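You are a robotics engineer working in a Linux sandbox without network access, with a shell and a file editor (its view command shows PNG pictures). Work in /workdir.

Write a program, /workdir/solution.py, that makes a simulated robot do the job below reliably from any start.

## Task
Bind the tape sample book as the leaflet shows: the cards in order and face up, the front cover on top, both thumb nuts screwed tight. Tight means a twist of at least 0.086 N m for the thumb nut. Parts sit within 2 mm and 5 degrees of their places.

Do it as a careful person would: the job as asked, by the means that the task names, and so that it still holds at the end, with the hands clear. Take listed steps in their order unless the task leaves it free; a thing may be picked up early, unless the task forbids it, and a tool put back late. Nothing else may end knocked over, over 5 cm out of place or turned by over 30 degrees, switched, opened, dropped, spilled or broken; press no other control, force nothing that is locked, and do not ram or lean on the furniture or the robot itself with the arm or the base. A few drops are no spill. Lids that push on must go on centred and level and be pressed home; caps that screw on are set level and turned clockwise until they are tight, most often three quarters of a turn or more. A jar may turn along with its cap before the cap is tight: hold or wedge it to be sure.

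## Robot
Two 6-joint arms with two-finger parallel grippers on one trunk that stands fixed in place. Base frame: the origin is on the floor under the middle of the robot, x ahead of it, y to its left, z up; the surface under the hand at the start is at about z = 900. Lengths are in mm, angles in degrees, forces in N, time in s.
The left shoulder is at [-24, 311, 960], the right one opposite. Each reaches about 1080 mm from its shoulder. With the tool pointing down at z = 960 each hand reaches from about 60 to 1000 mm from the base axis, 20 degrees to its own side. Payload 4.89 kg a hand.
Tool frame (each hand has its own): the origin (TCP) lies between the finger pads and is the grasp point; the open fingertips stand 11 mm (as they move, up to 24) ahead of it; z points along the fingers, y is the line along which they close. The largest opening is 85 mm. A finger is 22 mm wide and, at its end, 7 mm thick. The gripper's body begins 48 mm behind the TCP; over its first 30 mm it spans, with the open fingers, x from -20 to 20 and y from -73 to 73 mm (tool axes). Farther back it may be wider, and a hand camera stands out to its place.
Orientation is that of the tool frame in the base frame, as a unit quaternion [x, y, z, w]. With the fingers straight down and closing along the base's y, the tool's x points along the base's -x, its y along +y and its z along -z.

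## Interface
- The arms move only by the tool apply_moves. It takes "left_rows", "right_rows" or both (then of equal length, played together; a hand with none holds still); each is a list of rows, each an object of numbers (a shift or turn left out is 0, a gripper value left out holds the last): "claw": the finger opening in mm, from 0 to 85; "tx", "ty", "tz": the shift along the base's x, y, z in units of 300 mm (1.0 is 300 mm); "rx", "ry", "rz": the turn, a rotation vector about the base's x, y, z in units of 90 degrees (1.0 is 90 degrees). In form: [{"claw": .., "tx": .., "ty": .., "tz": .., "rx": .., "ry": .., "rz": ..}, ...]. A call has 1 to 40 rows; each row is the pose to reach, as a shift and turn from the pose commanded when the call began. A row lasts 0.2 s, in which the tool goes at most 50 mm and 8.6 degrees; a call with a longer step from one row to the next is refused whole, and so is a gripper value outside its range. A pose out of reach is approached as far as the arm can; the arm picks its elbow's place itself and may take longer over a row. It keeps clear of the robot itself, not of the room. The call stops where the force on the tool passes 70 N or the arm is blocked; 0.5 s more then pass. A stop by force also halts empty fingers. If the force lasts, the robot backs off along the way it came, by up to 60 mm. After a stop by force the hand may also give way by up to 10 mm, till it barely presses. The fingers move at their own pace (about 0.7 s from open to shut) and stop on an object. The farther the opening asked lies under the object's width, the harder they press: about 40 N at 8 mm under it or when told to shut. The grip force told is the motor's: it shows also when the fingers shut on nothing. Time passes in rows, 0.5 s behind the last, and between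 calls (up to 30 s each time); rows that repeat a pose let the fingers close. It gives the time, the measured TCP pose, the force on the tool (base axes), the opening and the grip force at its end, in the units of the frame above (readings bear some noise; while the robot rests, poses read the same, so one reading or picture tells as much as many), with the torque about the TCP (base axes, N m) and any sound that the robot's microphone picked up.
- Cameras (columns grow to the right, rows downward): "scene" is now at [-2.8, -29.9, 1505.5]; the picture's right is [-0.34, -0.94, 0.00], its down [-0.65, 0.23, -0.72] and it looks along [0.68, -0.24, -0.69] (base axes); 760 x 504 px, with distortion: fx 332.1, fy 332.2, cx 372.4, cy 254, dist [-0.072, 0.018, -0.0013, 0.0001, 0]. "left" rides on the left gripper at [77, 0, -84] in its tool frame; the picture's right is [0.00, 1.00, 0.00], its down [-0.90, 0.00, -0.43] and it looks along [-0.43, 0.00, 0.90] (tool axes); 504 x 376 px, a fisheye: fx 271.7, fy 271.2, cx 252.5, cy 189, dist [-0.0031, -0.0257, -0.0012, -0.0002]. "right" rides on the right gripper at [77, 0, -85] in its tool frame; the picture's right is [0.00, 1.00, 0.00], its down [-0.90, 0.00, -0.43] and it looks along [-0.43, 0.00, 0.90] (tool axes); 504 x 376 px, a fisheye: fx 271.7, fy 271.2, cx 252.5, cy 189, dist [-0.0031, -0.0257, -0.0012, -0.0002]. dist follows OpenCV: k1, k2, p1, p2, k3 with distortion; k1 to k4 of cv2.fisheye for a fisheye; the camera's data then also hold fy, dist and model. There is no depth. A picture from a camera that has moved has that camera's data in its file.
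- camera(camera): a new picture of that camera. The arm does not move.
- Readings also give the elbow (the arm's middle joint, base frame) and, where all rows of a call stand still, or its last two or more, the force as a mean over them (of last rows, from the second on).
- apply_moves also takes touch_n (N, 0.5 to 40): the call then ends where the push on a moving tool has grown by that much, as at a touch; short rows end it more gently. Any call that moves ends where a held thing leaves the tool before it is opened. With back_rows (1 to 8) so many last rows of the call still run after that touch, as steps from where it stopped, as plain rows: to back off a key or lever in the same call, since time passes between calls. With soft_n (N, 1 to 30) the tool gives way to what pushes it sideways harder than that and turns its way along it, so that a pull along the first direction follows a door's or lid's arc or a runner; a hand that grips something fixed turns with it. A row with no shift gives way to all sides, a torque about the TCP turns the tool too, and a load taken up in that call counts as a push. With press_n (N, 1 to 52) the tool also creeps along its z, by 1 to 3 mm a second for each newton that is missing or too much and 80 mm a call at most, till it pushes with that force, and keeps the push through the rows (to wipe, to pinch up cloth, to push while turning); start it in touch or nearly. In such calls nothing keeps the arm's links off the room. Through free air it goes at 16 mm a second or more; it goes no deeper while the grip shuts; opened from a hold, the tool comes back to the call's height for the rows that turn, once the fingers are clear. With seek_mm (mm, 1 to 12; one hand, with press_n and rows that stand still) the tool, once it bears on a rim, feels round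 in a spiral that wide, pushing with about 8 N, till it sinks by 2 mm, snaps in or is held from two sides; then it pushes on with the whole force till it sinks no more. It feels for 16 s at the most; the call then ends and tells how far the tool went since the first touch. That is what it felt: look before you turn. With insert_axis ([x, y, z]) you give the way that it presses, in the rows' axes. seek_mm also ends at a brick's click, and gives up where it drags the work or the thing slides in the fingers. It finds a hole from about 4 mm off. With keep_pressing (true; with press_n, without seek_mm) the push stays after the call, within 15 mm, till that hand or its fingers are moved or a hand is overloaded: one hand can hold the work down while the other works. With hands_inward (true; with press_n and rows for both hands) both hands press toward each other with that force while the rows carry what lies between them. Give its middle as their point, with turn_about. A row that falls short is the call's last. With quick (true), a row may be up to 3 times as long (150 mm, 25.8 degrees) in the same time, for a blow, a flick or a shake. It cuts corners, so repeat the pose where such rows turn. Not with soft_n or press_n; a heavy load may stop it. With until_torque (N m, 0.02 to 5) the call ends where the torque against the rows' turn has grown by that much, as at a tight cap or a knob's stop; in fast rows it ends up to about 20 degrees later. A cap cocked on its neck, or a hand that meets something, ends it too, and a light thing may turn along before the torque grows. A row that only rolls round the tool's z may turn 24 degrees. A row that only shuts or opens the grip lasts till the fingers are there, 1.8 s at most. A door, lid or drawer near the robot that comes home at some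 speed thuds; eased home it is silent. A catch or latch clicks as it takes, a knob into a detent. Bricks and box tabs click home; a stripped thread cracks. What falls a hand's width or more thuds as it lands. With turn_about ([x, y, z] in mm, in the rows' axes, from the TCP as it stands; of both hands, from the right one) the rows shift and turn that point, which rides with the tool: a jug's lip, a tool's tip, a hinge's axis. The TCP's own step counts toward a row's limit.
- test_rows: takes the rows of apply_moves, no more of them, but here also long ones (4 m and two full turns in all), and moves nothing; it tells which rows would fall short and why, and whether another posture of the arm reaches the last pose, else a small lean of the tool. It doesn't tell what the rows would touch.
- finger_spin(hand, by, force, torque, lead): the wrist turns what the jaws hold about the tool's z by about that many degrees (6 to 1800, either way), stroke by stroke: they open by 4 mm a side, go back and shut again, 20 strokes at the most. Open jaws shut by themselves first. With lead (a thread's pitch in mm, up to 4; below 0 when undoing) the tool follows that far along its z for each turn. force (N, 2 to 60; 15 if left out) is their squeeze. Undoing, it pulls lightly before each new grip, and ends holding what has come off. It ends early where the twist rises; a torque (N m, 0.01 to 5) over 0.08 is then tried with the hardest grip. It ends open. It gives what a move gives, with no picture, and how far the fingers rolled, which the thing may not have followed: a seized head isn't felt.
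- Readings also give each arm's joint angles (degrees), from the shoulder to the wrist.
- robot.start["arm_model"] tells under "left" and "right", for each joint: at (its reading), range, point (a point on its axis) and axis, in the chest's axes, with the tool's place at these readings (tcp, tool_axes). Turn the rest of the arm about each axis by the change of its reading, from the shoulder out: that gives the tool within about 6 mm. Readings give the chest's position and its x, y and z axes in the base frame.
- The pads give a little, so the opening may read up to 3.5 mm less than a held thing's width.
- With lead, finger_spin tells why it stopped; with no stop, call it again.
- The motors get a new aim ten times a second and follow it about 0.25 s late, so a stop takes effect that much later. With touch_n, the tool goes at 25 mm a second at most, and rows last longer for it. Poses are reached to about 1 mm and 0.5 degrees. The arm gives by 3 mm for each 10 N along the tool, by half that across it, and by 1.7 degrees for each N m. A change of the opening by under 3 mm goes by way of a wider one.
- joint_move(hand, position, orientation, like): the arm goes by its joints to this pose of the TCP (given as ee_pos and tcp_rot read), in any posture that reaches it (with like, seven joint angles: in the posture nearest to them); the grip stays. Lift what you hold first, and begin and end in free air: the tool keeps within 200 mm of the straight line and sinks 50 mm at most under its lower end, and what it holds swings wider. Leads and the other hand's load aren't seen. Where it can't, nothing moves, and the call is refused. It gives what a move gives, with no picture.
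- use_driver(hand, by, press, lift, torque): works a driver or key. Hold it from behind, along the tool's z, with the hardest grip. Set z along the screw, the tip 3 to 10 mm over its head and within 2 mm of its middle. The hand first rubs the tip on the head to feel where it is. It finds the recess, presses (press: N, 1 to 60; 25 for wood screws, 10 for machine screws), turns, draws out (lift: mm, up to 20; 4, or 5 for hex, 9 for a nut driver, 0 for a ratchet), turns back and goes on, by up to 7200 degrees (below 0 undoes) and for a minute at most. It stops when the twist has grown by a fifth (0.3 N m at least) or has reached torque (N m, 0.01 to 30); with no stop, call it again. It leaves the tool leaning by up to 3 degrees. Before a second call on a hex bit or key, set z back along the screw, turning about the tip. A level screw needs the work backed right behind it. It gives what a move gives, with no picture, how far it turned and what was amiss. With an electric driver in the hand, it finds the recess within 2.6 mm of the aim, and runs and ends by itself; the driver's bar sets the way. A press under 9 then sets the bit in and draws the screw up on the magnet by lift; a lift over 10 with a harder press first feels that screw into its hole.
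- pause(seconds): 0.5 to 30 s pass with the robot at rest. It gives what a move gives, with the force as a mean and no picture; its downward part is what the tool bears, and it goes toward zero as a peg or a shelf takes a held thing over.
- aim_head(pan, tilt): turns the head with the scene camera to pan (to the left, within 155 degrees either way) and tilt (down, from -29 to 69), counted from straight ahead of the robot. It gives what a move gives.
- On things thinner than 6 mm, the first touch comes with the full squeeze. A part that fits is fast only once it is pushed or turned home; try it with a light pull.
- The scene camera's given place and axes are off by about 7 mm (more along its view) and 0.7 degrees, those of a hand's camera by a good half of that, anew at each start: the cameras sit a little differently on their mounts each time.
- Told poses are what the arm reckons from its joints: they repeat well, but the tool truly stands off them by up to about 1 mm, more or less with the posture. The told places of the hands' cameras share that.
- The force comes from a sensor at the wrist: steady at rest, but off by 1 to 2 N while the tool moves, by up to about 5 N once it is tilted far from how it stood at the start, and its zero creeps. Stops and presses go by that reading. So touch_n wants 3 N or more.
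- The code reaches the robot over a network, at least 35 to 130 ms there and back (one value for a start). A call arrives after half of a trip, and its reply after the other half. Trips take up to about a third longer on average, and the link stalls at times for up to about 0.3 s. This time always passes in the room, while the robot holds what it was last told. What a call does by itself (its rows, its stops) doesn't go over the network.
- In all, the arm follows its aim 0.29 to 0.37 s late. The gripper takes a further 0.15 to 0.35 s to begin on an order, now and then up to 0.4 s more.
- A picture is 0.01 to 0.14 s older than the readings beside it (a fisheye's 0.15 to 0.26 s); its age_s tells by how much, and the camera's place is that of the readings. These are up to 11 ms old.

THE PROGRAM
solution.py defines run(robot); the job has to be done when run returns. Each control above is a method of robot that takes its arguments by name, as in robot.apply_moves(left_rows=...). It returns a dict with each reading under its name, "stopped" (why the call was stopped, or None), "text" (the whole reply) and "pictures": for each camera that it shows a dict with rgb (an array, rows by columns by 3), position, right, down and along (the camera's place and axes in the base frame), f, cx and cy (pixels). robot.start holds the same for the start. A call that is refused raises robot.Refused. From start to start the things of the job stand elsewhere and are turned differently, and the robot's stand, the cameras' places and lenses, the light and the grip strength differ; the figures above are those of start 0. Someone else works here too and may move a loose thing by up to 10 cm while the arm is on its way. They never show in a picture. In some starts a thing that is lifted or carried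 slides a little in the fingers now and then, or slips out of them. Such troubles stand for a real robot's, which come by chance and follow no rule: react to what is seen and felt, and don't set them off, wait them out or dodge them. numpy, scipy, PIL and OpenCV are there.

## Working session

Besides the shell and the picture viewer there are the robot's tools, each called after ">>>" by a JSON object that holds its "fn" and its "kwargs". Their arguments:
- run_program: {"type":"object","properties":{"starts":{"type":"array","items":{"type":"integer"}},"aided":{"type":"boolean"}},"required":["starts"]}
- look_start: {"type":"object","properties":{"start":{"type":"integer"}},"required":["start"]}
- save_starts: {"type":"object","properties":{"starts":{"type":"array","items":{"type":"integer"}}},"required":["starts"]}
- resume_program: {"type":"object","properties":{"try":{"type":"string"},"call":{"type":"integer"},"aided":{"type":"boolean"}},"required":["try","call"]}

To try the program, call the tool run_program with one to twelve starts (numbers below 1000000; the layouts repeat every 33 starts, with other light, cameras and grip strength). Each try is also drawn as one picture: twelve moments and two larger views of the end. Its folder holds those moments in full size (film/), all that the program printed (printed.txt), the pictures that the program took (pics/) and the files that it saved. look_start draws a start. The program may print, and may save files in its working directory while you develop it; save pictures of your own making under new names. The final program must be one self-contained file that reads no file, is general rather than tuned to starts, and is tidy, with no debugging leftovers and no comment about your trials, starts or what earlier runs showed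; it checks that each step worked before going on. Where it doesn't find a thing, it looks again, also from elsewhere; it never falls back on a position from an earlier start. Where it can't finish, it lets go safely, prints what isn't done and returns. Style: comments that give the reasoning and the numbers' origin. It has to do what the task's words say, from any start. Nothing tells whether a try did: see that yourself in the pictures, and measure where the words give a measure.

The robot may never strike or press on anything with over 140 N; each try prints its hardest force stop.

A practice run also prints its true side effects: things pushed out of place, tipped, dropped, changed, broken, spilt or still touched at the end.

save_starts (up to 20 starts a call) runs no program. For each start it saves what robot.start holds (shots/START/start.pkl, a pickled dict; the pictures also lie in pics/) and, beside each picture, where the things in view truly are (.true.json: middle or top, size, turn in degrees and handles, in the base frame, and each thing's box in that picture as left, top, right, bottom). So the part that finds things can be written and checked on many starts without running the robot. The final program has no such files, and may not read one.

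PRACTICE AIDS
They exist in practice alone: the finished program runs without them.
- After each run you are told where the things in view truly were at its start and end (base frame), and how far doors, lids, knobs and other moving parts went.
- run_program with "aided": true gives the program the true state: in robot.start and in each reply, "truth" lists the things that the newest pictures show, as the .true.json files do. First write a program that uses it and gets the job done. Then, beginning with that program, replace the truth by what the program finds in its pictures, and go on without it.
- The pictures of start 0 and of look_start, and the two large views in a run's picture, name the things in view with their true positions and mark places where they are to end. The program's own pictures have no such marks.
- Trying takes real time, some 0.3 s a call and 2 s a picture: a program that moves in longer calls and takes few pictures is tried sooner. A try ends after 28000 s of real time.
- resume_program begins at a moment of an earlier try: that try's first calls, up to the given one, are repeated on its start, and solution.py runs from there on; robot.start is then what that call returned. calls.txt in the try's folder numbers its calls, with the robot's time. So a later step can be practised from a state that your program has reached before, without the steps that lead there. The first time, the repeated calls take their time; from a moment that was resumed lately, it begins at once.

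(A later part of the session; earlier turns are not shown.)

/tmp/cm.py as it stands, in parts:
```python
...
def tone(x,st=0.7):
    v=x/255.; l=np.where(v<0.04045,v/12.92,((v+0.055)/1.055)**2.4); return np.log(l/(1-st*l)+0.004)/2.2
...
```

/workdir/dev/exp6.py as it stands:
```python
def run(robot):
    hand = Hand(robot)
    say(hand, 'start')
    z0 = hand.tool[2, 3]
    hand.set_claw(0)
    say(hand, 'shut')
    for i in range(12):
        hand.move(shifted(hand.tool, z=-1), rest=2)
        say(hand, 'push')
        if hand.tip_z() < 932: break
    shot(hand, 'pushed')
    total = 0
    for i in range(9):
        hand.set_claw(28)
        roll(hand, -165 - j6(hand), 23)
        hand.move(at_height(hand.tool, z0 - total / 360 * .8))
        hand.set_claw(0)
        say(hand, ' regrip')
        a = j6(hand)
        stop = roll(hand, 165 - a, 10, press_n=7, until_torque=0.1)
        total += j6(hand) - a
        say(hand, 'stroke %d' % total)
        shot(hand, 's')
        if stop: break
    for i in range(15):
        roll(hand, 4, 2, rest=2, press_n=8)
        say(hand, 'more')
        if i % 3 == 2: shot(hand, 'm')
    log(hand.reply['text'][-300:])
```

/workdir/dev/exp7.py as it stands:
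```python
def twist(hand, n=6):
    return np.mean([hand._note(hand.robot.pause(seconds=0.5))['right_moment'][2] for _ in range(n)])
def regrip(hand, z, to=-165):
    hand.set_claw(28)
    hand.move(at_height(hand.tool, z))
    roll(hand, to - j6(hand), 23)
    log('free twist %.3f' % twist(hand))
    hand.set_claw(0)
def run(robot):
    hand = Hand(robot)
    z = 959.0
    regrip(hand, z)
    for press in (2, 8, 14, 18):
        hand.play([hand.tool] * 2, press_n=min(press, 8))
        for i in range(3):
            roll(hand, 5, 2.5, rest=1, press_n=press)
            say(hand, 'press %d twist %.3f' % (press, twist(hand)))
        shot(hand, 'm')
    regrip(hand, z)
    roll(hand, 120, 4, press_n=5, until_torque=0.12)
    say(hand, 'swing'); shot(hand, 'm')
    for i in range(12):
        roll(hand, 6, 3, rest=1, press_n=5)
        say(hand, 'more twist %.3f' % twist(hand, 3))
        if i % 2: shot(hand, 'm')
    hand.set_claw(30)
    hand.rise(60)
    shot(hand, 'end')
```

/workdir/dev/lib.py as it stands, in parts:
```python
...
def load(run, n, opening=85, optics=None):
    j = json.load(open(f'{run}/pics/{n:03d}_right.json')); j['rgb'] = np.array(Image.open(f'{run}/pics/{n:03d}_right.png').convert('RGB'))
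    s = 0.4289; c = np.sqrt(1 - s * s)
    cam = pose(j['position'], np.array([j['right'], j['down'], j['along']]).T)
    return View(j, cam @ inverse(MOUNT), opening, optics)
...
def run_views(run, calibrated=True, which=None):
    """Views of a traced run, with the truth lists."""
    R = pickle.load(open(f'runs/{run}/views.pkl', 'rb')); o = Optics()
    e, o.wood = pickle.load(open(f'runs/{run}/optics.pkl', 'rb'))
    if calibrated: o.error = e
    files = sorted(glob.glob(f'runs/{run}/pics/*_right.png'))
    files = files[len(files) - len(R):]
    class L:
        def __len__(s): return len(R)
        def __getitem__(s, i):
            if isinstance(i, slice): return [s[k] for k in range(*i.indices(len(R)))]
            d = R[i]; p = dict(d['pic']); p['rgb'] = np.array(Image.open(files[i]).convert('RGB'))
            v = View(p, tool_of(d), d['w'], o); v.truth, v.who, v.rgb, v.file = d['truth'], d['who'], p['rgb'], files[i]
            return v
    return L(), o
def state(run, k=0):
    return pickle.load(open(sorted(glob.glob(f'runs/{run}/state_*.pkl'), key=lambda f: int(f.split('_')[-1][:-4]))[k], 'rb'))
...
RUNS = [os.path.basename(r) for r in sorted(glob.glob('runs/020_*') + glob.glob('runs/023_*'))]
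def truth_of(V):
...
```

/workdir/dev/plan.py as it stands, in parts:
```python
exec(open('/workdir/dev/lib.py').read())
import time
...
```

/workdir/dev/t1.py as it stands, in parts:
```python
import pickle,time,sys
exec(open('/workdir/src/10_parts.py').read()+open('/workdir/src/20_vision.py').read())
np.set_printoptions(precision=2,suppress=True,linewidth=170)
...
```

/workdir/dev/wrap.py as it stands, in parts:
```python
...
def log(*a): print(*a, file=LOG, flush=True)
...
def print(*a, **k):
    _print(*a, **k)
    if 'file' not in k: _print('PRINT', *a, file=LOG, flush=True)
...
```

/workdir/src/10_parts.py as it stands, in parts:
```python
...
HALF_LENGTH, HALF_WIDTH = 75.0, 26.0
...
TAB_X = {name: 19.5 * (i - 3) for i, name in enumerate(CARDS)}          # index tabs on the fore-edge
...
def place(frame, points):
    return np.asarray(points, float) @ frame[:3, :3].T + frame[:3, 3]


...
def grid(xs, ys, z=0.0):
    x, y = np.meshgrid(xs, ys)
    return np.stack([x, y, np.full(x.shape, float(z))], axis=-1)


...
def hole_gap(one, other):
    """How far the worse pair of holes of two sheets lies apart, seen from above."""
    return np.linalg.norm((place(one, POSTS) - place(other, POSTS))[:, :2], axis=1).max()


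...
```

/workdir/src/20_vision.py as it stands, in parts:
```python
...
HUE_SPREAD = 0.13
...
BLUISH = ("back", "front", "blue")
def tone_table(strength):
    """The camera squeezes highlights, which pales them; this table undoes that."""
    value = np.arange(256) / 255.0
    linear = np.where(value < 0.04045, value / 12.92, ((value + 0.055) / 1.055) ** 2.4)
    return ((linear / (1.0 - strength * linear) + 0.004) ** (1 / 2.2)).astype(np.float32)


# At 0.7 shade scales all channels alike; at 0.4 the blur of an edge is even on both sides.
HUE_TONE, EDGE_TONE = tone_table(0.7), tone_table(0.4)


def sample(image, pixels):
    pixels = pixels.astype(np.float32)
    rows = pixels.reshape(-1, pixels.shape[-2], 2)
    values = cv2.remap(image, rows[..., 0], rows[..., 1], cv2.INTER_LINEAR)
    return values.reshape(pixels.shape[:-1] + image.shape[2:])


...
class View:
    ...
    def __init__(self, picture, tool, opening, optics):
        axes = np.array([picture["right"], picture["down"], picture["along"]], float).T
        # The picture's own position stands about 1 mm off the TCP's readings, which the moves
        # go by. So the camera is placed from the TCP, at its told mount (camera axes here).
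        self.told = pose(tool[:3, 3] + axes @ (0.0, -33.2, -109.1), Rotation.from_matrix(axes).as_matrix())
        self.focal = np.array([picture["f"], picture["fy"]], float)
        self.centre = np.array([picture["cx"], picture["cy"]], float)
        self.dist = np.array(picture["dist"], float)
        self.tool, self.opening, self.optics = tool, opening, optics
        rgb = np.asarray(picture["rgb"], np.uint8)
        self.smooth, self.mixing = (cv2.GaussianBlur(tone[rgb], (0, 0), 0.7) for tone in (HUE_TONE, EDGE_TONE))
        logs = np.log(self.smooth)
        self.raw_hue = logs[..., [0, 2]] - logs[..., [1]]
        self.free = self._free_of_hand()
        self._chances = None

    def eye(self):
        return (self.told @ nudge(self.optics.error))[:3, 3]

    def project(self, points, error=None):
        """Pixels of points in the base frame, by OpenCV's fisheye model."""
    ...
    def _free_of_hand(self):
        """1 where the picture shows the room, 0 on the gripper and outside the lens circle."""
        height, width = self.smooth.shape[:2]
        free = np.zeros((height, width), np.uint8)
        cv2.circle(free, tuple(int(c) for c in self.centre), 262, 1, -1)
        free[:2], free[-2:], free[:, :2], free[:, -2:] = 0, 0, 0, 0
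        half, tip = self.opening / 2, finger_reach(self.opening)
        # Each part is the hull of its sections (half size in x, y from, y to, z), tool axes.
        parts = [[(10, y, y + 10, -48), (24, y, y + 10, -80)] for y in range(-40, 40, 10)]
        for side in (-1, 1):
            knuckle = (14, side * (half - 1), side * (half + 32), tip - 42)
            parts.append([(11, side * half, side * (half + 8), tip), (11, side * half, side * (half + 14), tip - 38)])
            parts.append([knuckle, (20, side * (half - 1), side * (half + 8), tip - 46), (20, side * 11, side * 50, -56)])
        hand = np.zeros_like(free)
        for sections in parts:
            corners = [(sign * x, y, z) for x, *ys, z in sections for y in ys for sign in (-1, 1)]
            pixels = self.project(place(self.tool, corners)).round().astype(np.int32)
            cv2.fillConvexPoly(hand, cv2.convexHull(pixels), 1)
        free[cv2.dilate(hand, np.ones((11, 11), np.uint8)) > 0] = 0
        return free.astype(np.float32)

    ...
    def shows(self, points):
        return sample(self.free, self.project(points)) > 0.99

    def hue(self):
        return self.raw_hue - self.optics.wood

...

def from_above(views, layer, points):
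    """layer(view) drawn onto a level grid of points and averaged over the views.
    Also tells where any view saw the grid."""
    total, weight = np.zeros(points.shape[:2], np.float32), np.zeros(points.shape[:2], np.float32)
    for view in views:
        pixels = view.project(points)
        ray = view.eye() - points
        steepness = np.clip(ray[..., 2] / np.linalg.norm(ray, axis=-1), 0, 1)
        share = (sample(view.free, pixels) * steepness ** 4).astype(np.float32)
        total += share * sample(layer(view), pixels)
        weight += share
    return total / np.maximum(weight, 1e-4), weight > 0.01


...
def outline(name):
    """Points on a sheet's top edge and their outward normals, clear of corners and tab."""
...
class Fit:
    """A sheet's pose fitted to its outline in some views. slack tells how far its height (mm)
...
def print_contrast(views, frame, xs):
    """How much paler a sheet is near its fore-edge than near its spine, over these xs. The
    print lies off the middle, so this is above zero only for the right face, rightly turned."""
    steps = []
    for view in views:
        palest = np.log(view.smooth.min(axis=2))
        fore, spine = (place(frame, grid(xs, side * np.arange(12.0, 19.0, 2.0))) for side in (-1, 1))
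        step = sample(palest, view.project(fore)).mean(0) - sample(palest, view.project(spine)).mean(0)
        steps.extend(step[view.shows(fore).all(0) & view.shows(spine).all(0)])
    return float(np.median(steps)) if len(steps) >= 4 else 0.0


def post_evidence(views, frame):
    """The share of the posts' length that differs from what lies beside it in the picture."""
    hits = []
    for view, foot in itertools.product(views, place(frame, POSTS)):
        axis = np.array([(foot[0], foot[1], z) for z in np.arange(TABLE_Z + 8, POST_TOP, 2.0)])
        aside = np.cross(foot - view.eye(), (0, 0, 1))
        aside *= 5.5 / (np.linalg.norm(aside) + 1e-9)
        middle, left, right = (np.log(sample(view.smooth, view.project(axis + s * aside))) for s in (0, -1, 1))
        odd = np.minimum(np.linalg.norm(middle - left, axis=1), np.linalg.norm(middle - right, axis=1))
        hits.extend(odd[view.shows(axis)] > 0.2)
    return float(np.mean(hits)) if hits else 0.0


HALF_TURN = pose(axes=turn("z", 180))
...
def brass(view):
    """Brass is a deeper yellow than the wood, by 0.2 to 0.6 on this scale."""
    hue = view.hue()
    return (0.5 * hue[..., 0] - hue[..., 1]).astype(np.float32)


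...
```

```bash
cd /workdir && python3 - <<'E'
import re
p='src/10_parts.py'; s=open(p).read()
p2='src/20_vision.py'; v=open(p2).read()
old=v[v.index("        rgb = np.asarray(picture[\"rgb\"], np.uint8)\n"):v.index("        self.free = self._free_of_hand()")]
new='''        rgb = np.asarray(picture["rgb"], np.uint8)
        smooth, self.mixing = (cv2.GaussianBlur(tone[rgb], (0, 0), 0.7) for tone in (HUE_TONE, EDGE_TONE))
        self.logs = np.minimum(np.log(smooth), CLIPPED)
'''
v=v.replace(old,new)
v=v.replace('''HUE_TONE, EDGE_TONE = tone_table(0.7), tone_table(0.4)
''','''HUE_TONE, EDGE_TONE = tone_table(0.7), tone_table(0.4)
CLIPPED = np.log(HUE_TONE[254])
''')
v=v.replace("height, width = self.smooth.shape[:2]","height, width = self.logs.shape[:2]")
old=v[v.index("    def hue(self):"):v.index("def from_above")]
new='''    def off(self, colour):
        """For each pixel, how far its hue is off this colour's, and by how much that colour's strongest
        channel would overflow there. Its weakest one, the last to clip, tells the brightness."""
        shares = np.insert(self.optics.wood + HUES[colour], 1, 0.0).astype(np.float32)
        expected = self.logs[..., [shares.argmin()]] + (shares - shares.min())
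        return hue_of(self.logs - np.minimum(expected, CLIPPED)), np.maximum(expected[..., shares.argmax()] - CLIPPED, 0)

    def chance(self, colour):
        """For each pixel, how likely it has this colour (or that of this sheet)."""
        if self._chances is None:
            # The wood is the brightest thing about, so it may well be blown out where nothing else is.
            cost = np.stack([(off ** 2).sum(-1) / HUE_SPREAD ** 2 + (overflow / (0.6 if name == "wood" else 0.28)) ** 2
                             for name in HUES for off, overflow in [self.off(name)]]) / 2
            odds = np.exp(cost.min(0) - cost)
            self._chances = dict(zip(HUES, odds / odds.sum(0)))
            self._chances["bluish"] = self._chances["blue"] + self._chances["navy"]
        return self._chances["bluish" if colour in BLUISH else colour]


def wood_hue(views):
    """The commonest warm hue in a strip under the hand, of pixels that are neither dark nor clipped."""
    logs = np.concatenate([view.logs[:, 200:305][view.free[:, 200:305] > 0] for view in views])
    hues = hue_of(logs[(logs[:, 0] > np.log(HUE_TONE[140])) & (logs[:, 0] < np.log(HUE_TONE[251]))])
    hues = hues[hues[:, 1] < -0.25]
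    mode = np.median(hues, axis=0)
    for radius in (0.3, 0.2, 0.15):
        mode = np.median(hues[np.linalg.norm(hues - mode, axis=1) < radius], axis=0)
    return mode


'''
v=v.replace(old,new)
v=v.replace('''def sample(image, pixels):''','''def hue_of(logs):
    return logs[..., [0, 2]] - logs[..., [1]]


def sample(image, pixels):''')
v=v.replace("palest = np.log(view.smooth.min(axis=2))","palest = view.logs.min(axis=2) - view.logs.max(axis=2)")
v=v.replace("(np.log(sample(view.smooth, view.project(axis + s * aside))) for s in (0, -1, 1))","(sample(view.logs, view.project(axis + s * aside)) for s in (0, -1, 1))")
v=v.replace('''    hue = view.hue()
    return (0.5 * hue[..., 0] - hue[..., 1]).astype(np.float32)''','''    off, _ = view.off("wood")
    return 0.5 * off[..., 0] - off[..., 1]''')
open(p2,'w').write(v)
l=open('dev/lib.py').read()
l=l.replace("    if calibrated: o.error = e\n","    if calibrated: o.error = pickle.load(open(f'/tmp/err_{run}.pkl', 'rb')) if os.path.exists(f'/tmp/err_{run}.pkl') else e\n")
l=l.replace("    return L(), o\n","    o.wood = wood_hue(L()[:4])\n    return L(), o\n")
open('dev/lib.py','w').write(l)
E
cat > /tmp/id.py <<'E'
exec(open('/workdir/dev/lib.py').read())
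def tab_ev(v,name,f):
    out=[]
    for fr in (f,f@HALF_TURN):
        p=place(fr,grid(TAB_X.get(name,TAB_X['blue'])+np.arange(-5,5.1,2.5),(-HALF_WIDTH-2.5,-HALF_WIDTH-3.5,-HALF_WIDTH-4.5)))
        out.append(sample(v.chance(name),v.project(p)).mean() if v.shows(p).all() else np.nan)
    return out
R={}
for r in RUNS:
    L,o=run_views(r); V=L[:7] if r.startswith('020') else L[:16]
    if r in('020_start25','020_start29','020_start30'): V=V[:4]
    S,nuts,T=truth_of(V[:4])
    for n,f in S.items():
        for i,v in enumerate(V):
            if v.shows(place(f,outline(n)[0])[None]).mean()>0.8:
                fit=Fit([v],n,f,reach=7.0)
                R.setdefault(n,[]).append((r,i,fit.whole,fit.share,hole_gap(fit.frame,f),print_contrast([v],fit.frame,np.arange(-35.,36,2.5)),print_contrast([v],fit.frame,np.r_[-66.:-53:2,54.:67:2]),*tab_ev(v,n,fit.frame),post_evidence([v],fit.frame),post_evidence([v],fit.frame@HALF_TURN),np.linalg.norm(v.eye()-f[:3,3])))
    print(r,o.wood,end='; ',flush=True)
pickle.dump(R,open('/tmp/id.pkl','wb'))
print()
for n,x in R.items():
    a=np.array([y[2:] for y in x],float); w=a[:,0]>0
    print(n,len(a),'whole',w.sum(),'bad',[(y[0][9:],y[1],round(y[3],2)) for y in x if not y[2]][:12])
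    for k,nm in enumerate(['share','gap','pale','ends','tab','antitab','post','antipost'],1):
        print('    ',nm,np.nanpercentile(a[w,k],[0,2,10,50,90,98,100]),end='\n' if k%2==0 else '')
E
time python3 /tmp/id.py
```

```text
020_start1 [ 0.31 -0.47]; 020_start2 [ 0.28 -0.45]; 020_start24 [ 0.25 -0.5 ]; 020_start25 [ 0.35 -0.53]; 020_start27 [ 0.21 -0.52]; 020_start29 [ 0.32 -0.53]; 020_start3 [ 0.29 -0.49]; 020_start30 [ 0.19 -0.47]; 020_start32 [ 0.34 -0.49]; 020_start5 [ 0.26 -0.52]; 020_start7 [ 0.25 -0.44]; 020_start8 [ 0.44 -0.51]; 023_start1001 [ 0.23 -0.52]; 023_start1003 [ 0.34 -0.59]; 023_start1011 [ 0.37 -0.62]; 023_start1013 [ 0.38 -0.58]; 023_start1015 [ 0.18 -0.52]; 023_start1018 [ 0.3  -0.53]; 023_start1019 [ 0.27 -0.56]; 023_start1020 [ 0.27 -0.45]; 023_start1028 [ 0.27 -0.6 ]; 023_start1029 [ 0.18 -0.52]; 023_start1031 [ 0.43 -0.65]; 023_start1033 [ 0.15 -0.46]; 
back 140 whole 139 bad [('8', 6, 0.96)]
     share [0.81 0.82 0.88 0.95 1.   1.   1.12]     gap [ 0.26  0.33  0.48  1.12  5.    9.14 17.69]
     pale [-0.05 -0.03  0.01  0.02  0.03  0.04  0.06]     ends [-0.2  -0.12 -0.09 -0.04  0.04  0.06  0.09]
     tab [0.  0.  0.  0.  0.  0.  0.1]     antitab [0.   0.   0.   0.   0.   0.   0.07]
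     post [0.77 0.87 0.93 1.   1.   1.   1.  ]     antipost [0.   0.   0.   0.03 0.27 0.4  0.47]
red 55 whole 52 bad [('1', 6, 0.92), ('1011', 8, 0.67), ('1031', 8, 0.64)]
     share [0.62 0.69 0.86 1.   1.   1.02 1.02]     gap [0.27 0.38 0.49 0.95 1.83 2.78 7.03]
     pale [0.21 0.22 0.25 0.32 0.5  0.66 0.68]     ends [0.26 0.26 0.32 0.39 0.61 0.84 0.86]
     tab [0.78 0.81 0.88 0.98 1.   1.   1.  ]     antitab [0.   0.   0.   0.   0.   0.06 0.23]
     post [0.19 0.2  0.37 0.6  0.8  0.87 0.9 ]     antipost [0.13 0.17 0.23 0.38 0.57 0.7  0.8 ]
orange 98 whole 83 bad [('1', 4, 1.0), ('2', 1, 0.95), ('32', 1, 0.93), ('5', 1, 1.0), ('5', 5, 1.0), ('8', 5, 0.73), ('1013', 1, 0.51), ('1013', 4, 0.6), ('1018', 1, 0.7), ('1018', 6, 0.57), ('1028', 5, 1.0), ('1029', 4, 1.0)]
     share [0.6  0.62 0.86 1.   1.   1.   1.  ]     gap [ 0.15  0.43  0.57  1.55  3.79  7.32 22.46]
     pale [0.41 0.42 0.47 0.55 0.65 0.71 0.71]     ends [0.41 0.46 0.51 0.72 0.92 1.01 1.07]
     tab [0.41 0.49 0.77 0.97 1.   1.   1.  ]     antitab [0.   0.   0.   0.02 0.13 0.24 0.3 ]
     post [0.   0.13 0.17 0.3  0.53 0.58 0.6 ]     antipost [0.   0.05 0.17 0.37 0.5  0.55 0.63]
yellow 51 whole 48 bad [('27', 1, 0.93), ('1013', 1, 1.0), ('1028', 10, 1.0)]
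     share [0.86 0.94 0.99 1.   1.   1.   1.01]     gap [0.2  0.33 0.45 1.09 1.89 3.71 6.29]
     pale [0.27 0.3  0.31 0.38 0.52 0.59 0.69]     ends [0.17 0.22 0.27 0.32 0.47 0.59 0.61]
     tab [1. 1. 1. 1. 1. 1. 1.]     antitab [0.   0.   0.   0.   0.04 0.07 0.16]
     post [0.21 0.23 0.26 0.43 0.6  0.67 0.77]     antipost [0.   0.   0.07 0.22 0.44 0.5  0.5 ]
green 57 whole 52 bad [('25', 3, 0.96), ('1003', 3, 0.91), ('1015', 3, 0.91), ('1029', 1, 0.88), ('1033', 1, 0.85)]
     share [0.86 0.89 0.92 1.   1.   1.   1.01]     gap [0.21 0.25 0.37 1.29 5.36 7.43 9.66]
     pale [0.14 0.15 0.19 0.24 0.29 0.49 0.52]     ends [0.15 0.16 0.2  0.27 0.57 0.72 0.77]
     tab [0.86 0.87 0.95 1.   1.   1.   1.  ]     antitab [0.   0.   0.   0.06 0.56 0.82 0.83]
     post [0.   0.1  0.17 0.5  0.67 0.73 0.77]     antipost [0.03 0.07 0.17 0.37 0.57 0.6  0.63]
blue 47 whole 45 bad [('27', 1, 1.01), ('1013', 0, 0.9)]
     share [0.82 0.88 0.97 1.   1.   1.03 1.05]     gap [0.3  0.34 0.42 0.96 2.18 3.05 7.21]
     pale [0.28 0.29 0.32 0.36 0.41 0.46 0.57]     ends [0.15 0.16 0.2  0.26 0.32 0.56 0.6 ]
     tab [0.8  0.81 0.85 0.97 1.   1.   1.  ]     antitab [0.   0.   0.   0.07 0.38 0.62 0.69]
     post [0.3  0.33 0.53 0.63 0.83 0.87 0.93]     antipost [0.17 0.23 0.28 0.43 0.63 0.77 0.8 ]
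purple 63 whole 59 bad [('2', 1, 1.0), ('8', 1, 1.01), ('1001', 6, 1.02), ('1013', 6, 1.01)]
     share [0.92 0.92 0.98 1.   1.   1.02 1.03]     gap [0.29 0.29 0.43 1.03 2.44 2.98 6.36]
     pale [0.09 0.11 0.13 0.24 0.28 0.28 0.31]     ends [0.07 0.1  0.16 0.22 0.31 0.44 0.48]
     tab [0.59 0.75 0.86 0.99 1.   1.   1.  ]     antitab [0. 0. 0. 0. 0. 0. 0.]
     post [0.07 0.11 0.2  0.47 0.6  0.63 0.67]     antipost [0.07 0.13 0.23 0.4  0.67 0.67 0.7 ]
pink 64 whole 57 bad [('24', 5, 1.0), ('27', 1, 1.0), ('1001', 5, 0.99), ('1013', 1, 1.0), ('1015', 5, 0.99), ('1018', 6, 1.0), ('1033', 5, 1.0)]
     share [0.96 0.97 1.   1.   1.   1.   1.01]     gap [0.37 0.51 0.64 1.08 2.05 3.83 7.6 ]
     pale [0.08 0.08 0.11 0.21 0.36 0.44 0.49]     ends [0.06 0.08 0.1  0.17 0.35 0.44 0.47]
     tab [0.85 0.86 0.92 0.98 0.99 1.   1.  ]     antitab [0.   0.   0.   0.   0.01 0.02 0.07]
     post [0.23 0.23 0.29 0.53 0.83 0.9  0.93]     antipost [0.   0.   0.   0.04 0.27 0.36 0.37]
front 85 whole 79 bad [('2', 1, 0.81), ('32', 1, 0.79), ('5', 1, 0.9), ('1018', 5, 1.0), ('1019', 5, 1.0), ('1029', 4, 1.0)]
     share [0.78 0.79 0.84 0.99 1.   1.02 1.04]     gap [ 0.21  0.36  0.59  1.27  5.05 21.81 36.45]
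     pale [-0.15 -0.05  0.19  0.34  0.45  0.56  0.57]     ends [-0.13 -0.05 -0.05 -0.04 -0.01  0.02  0.05]
     tab [0.   0.   0.   0.   0.   0.21 0.45]     antitab [0.   0.   0.   0.   0.05 0.14 0.27]
     post [0.   0.1  0.2  0.37 0.6  0.7  0.77]     antipost [0.   0.   0.   0.13 0.37 0.41 0.53]
real	0m55.609s
user	0m54.898s
sys	0m0.382s
```

```bash
cd /workdir && awk '/STEP bind pink/{f=1} f' runs/020_start5/log.txt | cut -c1-170 | head -60
```

```text
STEP bind pink
467 t716 R apply move<travel<close_look<sight [631.1, -401.2, 971.8] F [-0.2, -0.1, -0.8] Mz -0.03 w 84.8 j -11.8 -3.5  
468 camera look<close_look<sight<sight_book 143
      Fit close_look purple [ 631.02 -400.87  921.77] yaw 171.68 tilt 0.07 share 1.00 [22, 22, 47, 40]
      Fit settled purple [ 631.02 -400.87  921.73] yaw 171.68 tilt 0.09 share 1.00 [22, 22, 47, 40]
469 t719 R apply travel<close_look<sight<bind [343.5, -403.5, 967.0] F [0.8, 0.2, -0.5] Mz -0.02 w 84.8 j -24.9 -30.3  
470 camera look<close_look<sight<bind 144
      Fit close_look pink [ 343.31 -403.6   916.62] yaw -174.31 tilt 0.49 share 1.00 [22, 22, 47, 39]
      Fit settled pink [ 343.31 -403.61  916.66] yaw -174.31 tilt 0.38 share 1.00 [22, 22, 47, 39]
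471 t720 R apply move<travel<close_on<transfer [343.4, -403.3, 948.0] F [0.1, 0.4, -0.1] Mz -0.01 w 68.0 j -24.8 -30.2  
472 t723 R apply lower<close_on<transfer<bind [343.7, -403.4, 931.7] F [0.3, -0.1, 0.1] Mz -0.02 w 68.0 j -24.8 -30.7  
473 t725 R apply set_claw<close_on<transfer<bind [343.6, -403.3, 931.7] F [0.6, 0.1, 0.0] Mz -0.02 w 52.0 j -24.8 -30.7  
474 t727 R apply move<travel<transfer<bind [343.5, -403.1, 976.3] F [0.6, -0.4, -1.0] Mz -0.03 w 52.0 j -24.8 -30.7  
475 t730 R apply travel<transfer<bind<_p [642.7, -321.8, 980.3] F [0.3, -0.3, -0.8] Mz -0.02 w 52.0 j -3.5 4.9  
476 camera look<transfer<bind<_p 145
      TRUE pink swatch card [643.0, -319.0, 964.0] 172.0 0
      Fit in_hand pink [ 642.3 -321.7  965.5] yaw 171.44 tilt 0.38 share 0.98 [22, 22, 30, 10]
      Fit check_book purple [ 631.07 -401.06  921.87] yaw 171.54 tilt 0.12 share 0.91 [22, 0, 35, 16]
477 t734 R apply travel<thread<transfer<bind [631.2, -401.4, 958.9] F [0.2, -0.7, -0.2] Mz -0.01 w 52.0 j -11.7 -3.7  
478 camera look<thread<transfer<bind 146
      TRUE pink swatch card [631.0, -398.0, 943.0] 172.0 0
      Fit in_hand pink [ 630.72 -401.31  944.  ] yaw 171.96 tilt 0.16 share 1.01 [22, 22, 31, 15]
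479 t737 R apply lower<thread<transfer<bind [631.3, -401.4, 949.1] F [-0.2, -0.3, -0.5] Mz -0.02 w 52.0 j -11.7 -3.7  
480 camera look<thread<transfer<bind 147
      TRUE pink swatch card [631.0, -398.0, 933.0] 172.0 0
      Fit in_hand pink [ 630.82 -401.28  934.29] yaw 171.94 tilt 0.24 share 1.00 [22, 22, 31, 13]
481 t738 R apply lower<transfer<bind<_p [631.5, -401.5, 945.1] F [0.6, 0.3, 2.6] Mz -0.02 w 52.0 j -11.6 -3.7  
482 t740 R apply set_claw<transfer<bind<_p [631.3, -401.5, 943.3] F [0.1, -0.2, -0.5] Mz -0.03 w 67.7 j -11.8 -3.9  
483 t742 R apply move<travel<close_look<sight [630.9, -401.2, 974.9] F [0.3, -0.1, -0.7] Mz -0.03 w 85.1 j -11.7 -3.3  
484 camera look<close_look<sight<bind 148
      TRUE pink swatch card [632.0, -398.0, 927.0] 172.0 3
      Fit close_look pink [ 631.43 -401.57  928.43] yaw 171.72 tilt 3.29 share 1.00 [22, 22, 47, 39]
485 t743 R apply move<travel<press_home<bind [630.8, -401.1, 978.7] F [0.1, -0.2, -1.0] Mz -0.02 w 85.1 j -11.7 -3.3  
486 t744 R apply travel<press_home<bind<_p [629.6, -411.5, 979.3] F [0.1, -0.1, -0.5] Mz -0.03 w 0.0 j -12.8 -4.5  
487 t748 R apply lower<press_home<bind<_p [630.4, -411.4, 952.5] F [0.5, -0.2, 0.7] Mz -0.02 w 0.0 j -12.7 -4.4 STOP stopped in row 18 (right hand): the force on the tool
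488 t750 R apply lower<press_home<bind<_p [630.4, -411.4, 952.5] F [0.6, -0.5, 0.6] Mz -0.03 w 0.0 j -12.7 -4.4 STOP stopped in row 5 (right hand): the force on the tool 
489 t751 R apply move<rise<press_home<bind [630.2, -411.3, 978.8] F [0.2, -0.5, -0.6] Mz -0.03 w 0.0 j -12.7 -4.4  
490 t753 R apply travel<close_look<sight<bind [631.6, -401.1, 975.4] F [-0.6, 0.0, -0.1] Mz -0.01 w 84.8 j -11.6 -3.3  
491 camera look<close_look<sight<bind 149
      Fit close_look pink [ 631.48 -401.6   928.28] yaw 171.69 tilt 2.82 share 1.00 [22, 22, 47, 39]
492 t754 R apply move<travel<press_home<bind [631.4, -401.1, 979.2] F [0.3, 0.5, -0.6] Mz -0.02 w 84.8 j -11.6 -3.3  
493 t756 R apply travel<press_home<bind<_p [630.3, -411.5, 979.2] F [0.2, -0.3, -0.5] Mz -0.03 w 0.0 j -12.8 -4.4  
494 t760 R apply lower<press_home<bind<_p [629.8, -411.1, 952.7] F [0.7, 0.2, 0.4] Mz -0.01 w 0.0 j -12.7 -4.4 STOP stopped in row 18 (right hand): the force on the tool 
495 t761 R apply lower<press_home<bind<_p [629.8, -411.1, 952.7] F [0.6, -0.1, 1.2] Mz -0.02 w 0.0 j -12.7 -4.4 STOP stopped in row 5 (right hand): the force on the tool 
496 t763 R apply move<rise<press_home<bind [629.7, -411.0, 978.5] F [0.8, -0.5, -1.2] Mz -0.03 w 0.0 j -12.7 -4.4  
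497 t764 R apply travel<close_look<sight<bind [631.0, -401.1, 974.6] F [0.0, -0.4, -0.8] Mz -0.02 w 85.1 j -11.5 -3.1  
498 camera look<close_look<sight<bind 150
      Fit close_look pink [ 631.1  -401.71  928.42] yaw 171.66 tilt 2.82 share 1.00 [22, 22, 47, 39]
499 t766 R apply move<travel<press_home<bind [631.2, -401.0, 978.9] F [0.3, -0.3, -1.5] Mz -0.03 w 85.1 j -11.5 -3.1  
500 t767 R apply travel<press_home<bind<_p [629.7, -411.3, 979.2] F [-0.1, 0.3, -0.8] Mz -0.03 w 0.0 j -12.7 -4.4  
501 t771 R apply lower<press_home<bind<_p [630.0, -411.0, 952.8] F [0.8, -0.2, 0.8] Mz -0.03 w 0.0 j -12.7 -4.3 STOP stopped in row 18 (right hand): the force on the tool
502 t772 R apply lower<press_home<bind<_p [630.0, -411.0, 952.7] F [1.0, 0.0, 1.1] Mz -0.03 w 0.0 j -12.7 -4.3 STOP stopped in row 4 (right hand): the force on the tool c
503 t774 R apply move<rise<press_home<bind [629.6, -411.5, 978.8] F [0.1, -0.6, -1.1] Mz -0.02 w 0.0 j -12.7 -4.4  
504 t775 R apply travel<close_look<sight<bind [630.9, -401.7, 974.7] F [0.3, -0.2, -0.4] Mz -0.02 w 85.1 j -11.7 -3.4  
505 camera look<close_look<sight<bind 151
      Fit close_look pink [ 631.31 -401.62  927.96] yaw 171.68 tilt 2.91 share 1.00 [22, 22, 47, 39]
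      Fit settled pink [ 631.3  -401.63  927.75] yaw 171.70 tilt 2.77 share 1.00 [22, 22, 47, 39]
STEP bind front
506 t777 R apply move<travel<close_look<sight [630.7, -401.7, 973.9] F [-0.1, -0.3, -0.4] Mz -0.02 w 85.1 j -11.7 -3.4  
507 camera look<close_look<sight<sight_book 152
```

```bash
cd /workdir && grep -n "left the\|slip\|STOP.*\(held\|out of\|lost\)" runs/020_*/log.txt | cut -c1-230 | head -30; grep -n "STEP\|TRUE\|PRINT" runs/020_start8/log.txt | tail -22 | cut -c1-150
```

```text
runs/020_start1/log.txt:85:48 t88 R apply travel<transfer<bind<_p [682.0, -311.2, 980.2] F [0.1, 0.0, -0.2] Mz 0.02 w 42.9 j -2.3 2.7 STOP stopped in row 9 (right hand): the held thing left the tool; the commanded pose is now the 
runs/020_start1/log.txt:86:PRINT Trouble: stopped in row 9 (right hand): the held thing left the tool; the commanded pose is now the measured one
runs/020_start24/log.txt:288:166 t287 R apply travel<transfer<bind<_p [556.5, -338.2, 982.9] F [-1.1, -1.3, 0.8] Mz 0.0 w 44.0 j -6.0 1.9 STOP stopped in row 7 (right hand): the held thing left the tool; the commanded pose is now 
runs/020_start24/log.txt:289:PRINT Trouble: stopped in row 7 (right hand): the held thing left the tool; the commanded pose is now the measured one
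runs/020_start3/log.txt:124:72 t127 R apply travel<transfer<bind<_p [676.7, -286.2, 983.5] F [0.1, 0.8, 0.7] Mz 0.0 w 44.0 j -0.1 -1.6 STOP stopped in row 11 (right hand): the held thing left the tool; the commanded pose is now th
runs/020_start3/log.txt:125:PRINT Trouble: stopped in row 11 (right hand): the held thing left the tool; the commanded pose is now the measured one
runs/020_start3/log.txt:197:121 t207 R apply travel<transfer<bind<_p [750.1, -251.1, 983.7] F [-0.1, 0.5, 0.0] Mz -0.01 w 50.8 j 2.9 -80.5 STOP stopped in row 20 (right hand): the held thing left the tool; the commanded pose is no
runs/020_start3/log.txt:198:PRINT Trouble: stopped in row 20 (right hand): the held thing left the tool; the commanded pose is now the measured one
runs/020_start3/log.txt:338:210 t353 R apply travel<transfer<bind<_p [608.4, -272.5, 980.9] F [0.6, 0.6, 0.0] Mz -0.01 w 44.4 j 1.4 0.2 STOP stopped in row 7 (right hand): the held thing left the tool; the commanded pose is now th
runs/020_start3/log.txt:339:PRINT Trouble: stopped in row 7 (right hand): the held thing left the tool; the commanded pose is now the measured one
runs/020_start5/log.txt:90:51 t90 R apply travel<transfer<bind<_p [661.0, -329.9, 978.1] F [0.3, 0.1, -0.8] Mz 0.0 w 43.9 j -4.3 1.7 STOP stopped in row 9 (right hand): the held thing left the tool; the commanded pose is now the m
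runs/020_start5/log.txt:91:PRINT Trouble: stopped in row 9 (right hand): the held thing left the tool; the commanded pose is now the measured one
runs/020_start7/log.txt:347:198 t300 R apply travel<put_down<let_go<_p [506.5, -318.3, 996.3] F [0.1, 0.4, 0.3] Mz 0.0 w 9.4 j -4.1 -28.0 STOP stopped in row 20 (right hand): the held thing left the tool; the commanded pose is now
runs/020_start7/log.txt:488:314 t492 R apply travel<put_down<let_go<_p [633.5, -314.7, 996.6] F [0.4, -0.1, 0.8] Mz -0.02 w 9.4 j -2.8 -34.4 STOP stopped in row 18 (right hand): the held thing left the tool; the commanded pose is 
runs/020_start8/log.txt:124:75 t160 R apply lower<thread<transfer<bind [581.3, -307.6, 952.1] F [-0.5, 0.6, -0.2] Mz -0.02 w 43.0 j -2.5 -162.7 STOP stopped in row 11 (right hand): the held thing left the tool; the commanded pose 
37:      TRUE letter e block [1209.0, -181.0, 916.0] 177.0 0
46:STEP bind red
61:      TRUE back cover [581.0, -307.0, 918.0] -20.0 0
81:      TRUE red swatch card [608.0, -235.0, 964.0] -20.0 0
86:      TRUE red swatch card [580.0, -311.0, 942.0] -20.0 1
90:      TRUE red swatch card [580.0, -311.0, 932.0] -20.0 1
96:      TRUE red swatch card [580.0, -311.0, 905.0] -20.0 0
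99:STEP bind orange
117:      TRUE orange swatch card [608.0, -235.0, 960.0] -20.0 0
122:      TRUE orange swatch card [580.0, -311.0, 942.0] -20.0 0
127:      TRUE back cover [580.0, -310.0, 918.0] -19.0 0
128:      TRUE orange swatch card [579.0, -312.0, 917.0] -19.0 18
130:PRINT Trouble: the orange sheet isn't in the hand as it should be
163:PRINT Trouble: the red sheet is nowhere to be seen face up
196:PRINT Trouble: the red sheet is nowhere to be seen face up
229:PRINT Trouble: the red sheet is nowhere to be seen face up
262:PRINT Trouble: the red sheet is nowhere to be seen face up
295:PRINT Trouble: the red sheet is nowhere to be seen face up
328:PRINT Trouble: the red sheet is nowhere to be seen face up
361:PRINT Trouble: the red sheet is nowhere to be seen face up
394:PRINT Trouble: the red sheet is nowhere to be seen face up
397:PRINT Not done: put on the orange sheet, put on the yellow sheet, put on the green sheet, put on the blue sheet, put on the purple sheet, put on t
```

```bash
cd /workdir && for f in dev/exp6.py dev/exp7.py dev/exp8.py dev/exp9.py; do echo "== $f"; grep -n "spin\|press_n\|until_torque" $f | cut -c1-190 | head -8; done; for r in runs/0{08,09,10,11,12,13,14,15,16,17,18,19}_start0; do echo $r $(wc -l < $r/calls.txt) $(grep -c finger_spin $r/calls.txt) $(grep -c press_n $r/calls.txt) $(grep -c left_rows $r/calls.txt); done; tail -5 runs/012_start0/calls.txt | cut -c1-200
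```

```text
== dev/exp6.py
20:        stop = roll(hand, 165 - a, 10, press_n=7, until_torque=0.1)
26:        roll(hand, 4, 2, rest=2, press_n=8)
== dev/exp7.py
14:        hand.play([hand.tool] * 2, press_n=min(press, 8))
16:            roll(hand, 5, 2.5, rest=1, press_n=press)
20:    roll(hand, 120, 4, press_n=5, until_torque=0.12)
23:        roll(hand, 6, 3, rest=1, press_n=5)
== dev/exp8.py
28:        r = hand._note(robot.finger_spin(hand='right', by=720, lead=0.8, force=15, torque=0.15))
29:        say(hand, 'spin'); log(r['text'].split('head pan')[1], r['left_ft_force'])
30:        shot(hand, 'spin')
== dev/exp9.py
12:def spin(hand, by, **kw):
13:    r = hand._note(hand.robot.finger_spin(hand='right', by=by, lead=0.8, force=15, **kw))
14:    say(hand, 'spin'); log('     ', r['fingers rolled'], r['strokes'], r['stopped'], r['left_ft_force'])
15:    shot(hand, 'spin')
34:    spin(hand, 720, torque=0.2)
39:    spin(hand, 720, torque=0.2)
46:        spin(hand, by)
runs/008_start0 158 0 0 0
runs/009_start0 185 3 0 0
runs/010_start0 199 0 0 0
runs/011_start0 250 0 0 0
runs/012_start0 420 0 0 0
runs/013_start0 278 2 0 0
runs/014_start0 240 2 0 0
runs/015_start0 253 5 0 0
runs/016_start0 1 0 0 0
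runs/017_start0 5 0 0 0
runs/018_start0 191 0 0 0
runs/019_start0 529 8 0 0
416 574.8 s pause
417 574.8 s camera
418 576.7 s apply_moves
419 578.4 s apply_moves
420 578.4 s camera
```

```bash
cd /workdir && awk '/STEP tighten 0/{f=1} f' runs/020_start2/log.txt | cut -c1-200 | sed 's/<_p//; s/apply //' | head -64
```

```text
STEP tighten 0
264 t647 R travel<close_look<sight<sight_book [654.2, -314.7, 977.6] F [0.2, -0.6, 0.4] Mz 0.01 w 84.7 j -2.7 38.8  
265 camera look<close_look<sight<sight_book 80
      Fit close_look front [ 654.22 -314.98  928.98] yaw 138.39 tilt 0.29 share 0.80 [22, 17, 33, 38]
      Fit settled front [ 654.21 -314.99  928.97] yaw 138.39 tilt 0.16 share 0.80 [22, 17, 33, 38]
266 t651 R travel<sight_nut<nut_on<tighten [745.0, -361.1, 976.3] F [-0.2, 0.0, 0.0] Mz -0.01 w 84.7 j -6.3 -6.1  
267 camera look<sight_nut<nut_on<tighten 81
      NutFit sight_nut [ 680.53 -361.15  930.5 ] share 1.00 True
268 t652 R move<travel<straddle<tighten [745.1, -361.0, 978.4] F [-0.2, -0.3, -0.2] Mz -0.01 w 84.7 j -6.3 -6.1  
269 t656 R travel<straddle<tighten [680.4, -361.0, 978.8] F [-0.4, -0.3, 0.0] Mz -0.01 w 31.7 j -7.1 -97.2  
270 t658 R travel<straddle<tighten [680.4, -360.9, 975.8] F [-0.1, -0.1, 0.6] Mz -0.01 w 31.7 j -7.1 -97.2  
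271 t660 R lower<straddle<tighten [680.3, -360.7, 957.5] F [-0.4, -0.2, 0.3] Mz 0.01 w 31.7 j -7.0 -97.1  
272 t664 L move<hold_book<tighten [554.9, -211.3, 1074.0] F [0.3, -0.6, -0.6] Mz 0.0 w 0.0 j 42.5 -9.3  
273 t666 L move<hold_book<tighten [607.2, -256.7, 975.5] F [0.4, 0.4, -0.8] Mz -0.06 w 0.0 j 42.4 -9.4  
274 t668 L move<hold_book<tighten [607.0, -257.4, 962.9] F [0.2, -0.4, -0.1] Mz 0.0 w 0.0 j 42.4 -9.4  
275 t670 L lower<hold_book<tighten [606.6, -257.3, 956.7] F [0.3, -0.8, 0.7] Mz 0.02 w 0.0 j 42.3 -9.9 STOP stopped in row 12 (left hand): the force on the tool changed by as much as was aske
276 t672 L lower<hold_book<tighten [606.5, -257.2, 956.7] F [0.5, -1.0, 0.5] Mz 0.03 w 0.0 j 42.3 -9.9 STOP stopped in row 5 (left hand): the force on the tool changed by as much as was asked
277 t674 L press<hold_book<tighten [606.3, -257.0, 956.4] F [-3.5, 2.8, 15.6] Mz 0.02 w 0.0 j 42.3 -9.9  
278 t682 R finge spin<tighten [681.0, -362.3, 958.3] F [-0.2, -0.4, -0.1] Mz 0.01 w 26.4 j -7.2 22.8  [('fingers rolled', 120.0), ('strokes', 2)]
279 t687 R move<tighten [679.8, -361.0, 957.9] F [-0.3, -0.4, 0.3] Mz 0.0 w 32.4 j -7.1 -97.2  
280 t695 R finge spin<tighten [680.8, -361.8, 957.6] F [-0.3, -0.2, 0.4] Mz 0.0 w 26.4 j -7.1 22.7  [('fingers rolled', 120.0), ('strokes', 2)]
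281 t699 R move<tighten [680.2, -360.9, 958.0] F [-0.6, -0.4, -0.2] Mz 0.01 w 32.4 j -7.1 -97.1  
282 t724 R finge spin<tighten [679.1, -361.6, 958.4] F [-0.7, -0.6, -0.4] Mz 0.0 w 26.4 j -7.0 29.4 STOP the twist at the wrist rose to the torque asked for [('fingers rolled', 90.0), ('strokes', 4
283 t728 R move<tighten [680.8, -361.5, 957.7] F [-0.4, -0.6, 0.1] Mz 0.0 w 32.4 j -7.1 -96.7  
284 t729 R pause rest<measure_twist<tighten [680.8, -361.5, 957.7] F [-0.5, -0.8, 0.0] Mz 0.01 w 32.4 j -7.1 -96.7  
285 t731 R set_claw<measure_twist<tighten [680.1, -361.4, 958.1] F [-2.8, 0.2, 2.1] Mz 0.0 w 17.5 j -7.0 -96.7  
286 t732 R measure_twist<tighten [680.1, -361.5, 958.1] F [-2.8, 0.2, 2.4] Mz 0.17 w 17.5 j -7.0 -96.3  
287 t733 R measure_twist<tighten [680.2, -361.6, 958.1] F [-2.8, 0.0, 2.2] Mz 0.17 w 17.5 j -7.1 -95.1  
288 t734 R measure_twist<tighten [680.3, -361.5, 958.0] F [-3.7, -1.9, 2.4] Mz 0.17 w 17.5 j -7.0 -93.9  
289 t735 R measure_twist<tighten [680.4, -361.6, 958.0] F [-3.8, -2.3, 2.0] Mz 0.16 w 17.5 j -7.0 -93.0  
290 t736 R measure_twist<tighten [680.4, -361.4, 958.0] F [-4.4, -1.4, 1.7] Mz 0.15 w 17.5 j -6.9 -92.2  
291 t737 R measure_twist<tighten [680.5, -361.3, 958.0] F [-3.8, -1.5, 1.9] Mz 0.16 w 17.5 j -7.1 -91.0  
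292 t738 R measure_twist<tighten [680.5, -361.5, 958.0] F [-3.0, 0.3, 1.8] Mz 0.13 w 17.5 j -7.1 -89.7  
293 t739 R pause rest<measure_twist<tighten [680.5, -361.5, 958.0] F [-3.0, 0.2, 1.8] Mz 0.11 w 17.5 j -7.1 -89.6  
294 t741 R set_claw<measure_twist<tighten [681.4, -360.6, 957.3] F [-0.2, -0.7, -0.3] Mz 0.0 w 32.4 j -6.9 -89.5  
295 t742 R pause rest<let_go<tighten [681.4, -360.6, 957.3] F [-0.2, -0.9, -0.3] Mz 0.0 w 32.4 j -6.9 -89.5  
296 t743 L move<rise<lift_left_hand<let_go [606.8, -257.5, 976.2] F [0.1, -0.7, -0.3] Mz 0.01 w 0.0 j 42.3 -9.9  
297 t745 L move<lift_left_hand<let_go<tighten [555.5, -210.9, 1074.5] F [-0.6, -0.2, -1.2] Mz 0.02 w 0.0 j 42.4 -9.8  
298 t749 L move<lift_left_hand<let_go<tighten [350.1, 329.2, 1180.0] F [0.4, 0.1, 0.5] Mz -0.01 w 0.0 j -8.8 -8.7  
299 t750 R set_claw<let_go<tighten [681.6, -361.0, 957.0] F [-0.3, -0.3, 0.0] Mz 0.0 w 46.3 j -7.0 -89.5  
300 t752 R move<rise<let_go<tighten [681.8, -361.2, 976.7] F [-0.2, -0.3, 0.0] Mz -0.01 w 46.3 j -7.0 -89.5  
PRINT Nut 1 bears a twist of 0.10 N m.
301 t756 R travel<close_look<sight<sight_book [654.5, -315.1, 982.6] F [-0.4, -0.1, -0.8] Mz 0.0 w 85.2 j -2.8 27.9  
302 t758 R travel<close_look<sight<sight_book [654.4, -315.2, 978.1] F [-0.2, -0.6, 0.2] Mz 0.0 w 85.2 j -2.8 38.8  
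303 camera look<close_look<sight<sight_book 82
      TRUE orange swatch card [657.0, -313.0, 908.0] 138.0 0
      TRUE yellow swatch card [657.0, -313.0, 911.0] 138.0 0
      TRUE green swatch card [657.0, -313.0, 914.0] 138.0 0
      TRUE front cover [655.0, -316.0, 927.0] 138.0 0
      Fit close_look front [ 654.64 -315.82  928.68] yaw 138.05 tilt 0.39 share 0.79 [22, 18, 33, 36]
      Fit settled front [ 654.62 -315.83  928.69] yaw 138.04 tilt 0.22 share 0.79 [22, 18, 33, 36]
304 t762 R travel<sight_nut<nut_on<tighten [745.5, -362.1, 976.0] F [0.0, 0.0, -0.3] Mz 0.0 w 85.2 j -6.4 -6.5  
305 camera look<sight_nut<nut_on<tighten 83
      NutFit sight_nut [ 680.66 -361.54  930.5 ] share 1.00 True
306 t763 R move<travel<straddle<tighten [745.6, -361.6, 978.3] F [-0.5, -0.3, 0.3] Mz -0.02 w 85.2 j -6.4 -6.4  
307 t768 R travel<straddle<tighten [681.2, -361.6, 978.4] F [-0.1, -0.2, 0.0] Mz 0.01 w 31.9 j -7.1 -96.7  
308 t769 R travel<straddle<tighten [681.0, -362.0, 976.3] F [0.0, -0.7, -0.3] Mz 0.01 w 31.9 j -6.9 -97.0  
309 t771 R lower<straddle<tighten [680.5, -361.8, 958.0] F [-0.1, -0.3, 0.0] Mz 0.0 w 31.9 j -6.9 -97.0  
310 t775 L move<hold_book<tighten [556.5, -211.2, 1074.0] F [-0.3, 0.0, -0.7] Mz 0.0 w 0.0 j 42.3 -9.8  
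311 t777 L move<hold_book<tighten [608.1, -257.2, 975.2] F [0.1, 0.5, 0.0] Mz -0.05 w 0.0 j 42.2 -9.9  
312 t779 L move<hold_book<tighten [608.1, -256.9, 962.4] F [0.3, -0.3, -0.6] Mz 0.01 w 0.0 j 42.2 -9.9  
313 t782 L lower<hold_book<tighten [607.6, -257.5, 956.7] F [0.1, 0.1, 0.7] Mz -0.02 w 0.0 j 42.2 -10.4 STOP stopped in row 11 (left hand): the force on the tool changed by as much as was ask
314 t783 L lower<hold_book<tighten [607.6, -257.4, 956.7] F [-0.2, -0.5, 0.2] Mz 0.01 w 0.0 j 42.2 -10.1 STOP stopped in row 5 (left hand): the force on the tool changed by as much as was ask
315 t785 L press<hold_book<tighten [607.3, -257.2, 956.4] F [-0.8, 1.1, 15.4] Mz 0.0 w 0.0 j 42.2 -10.1  
```

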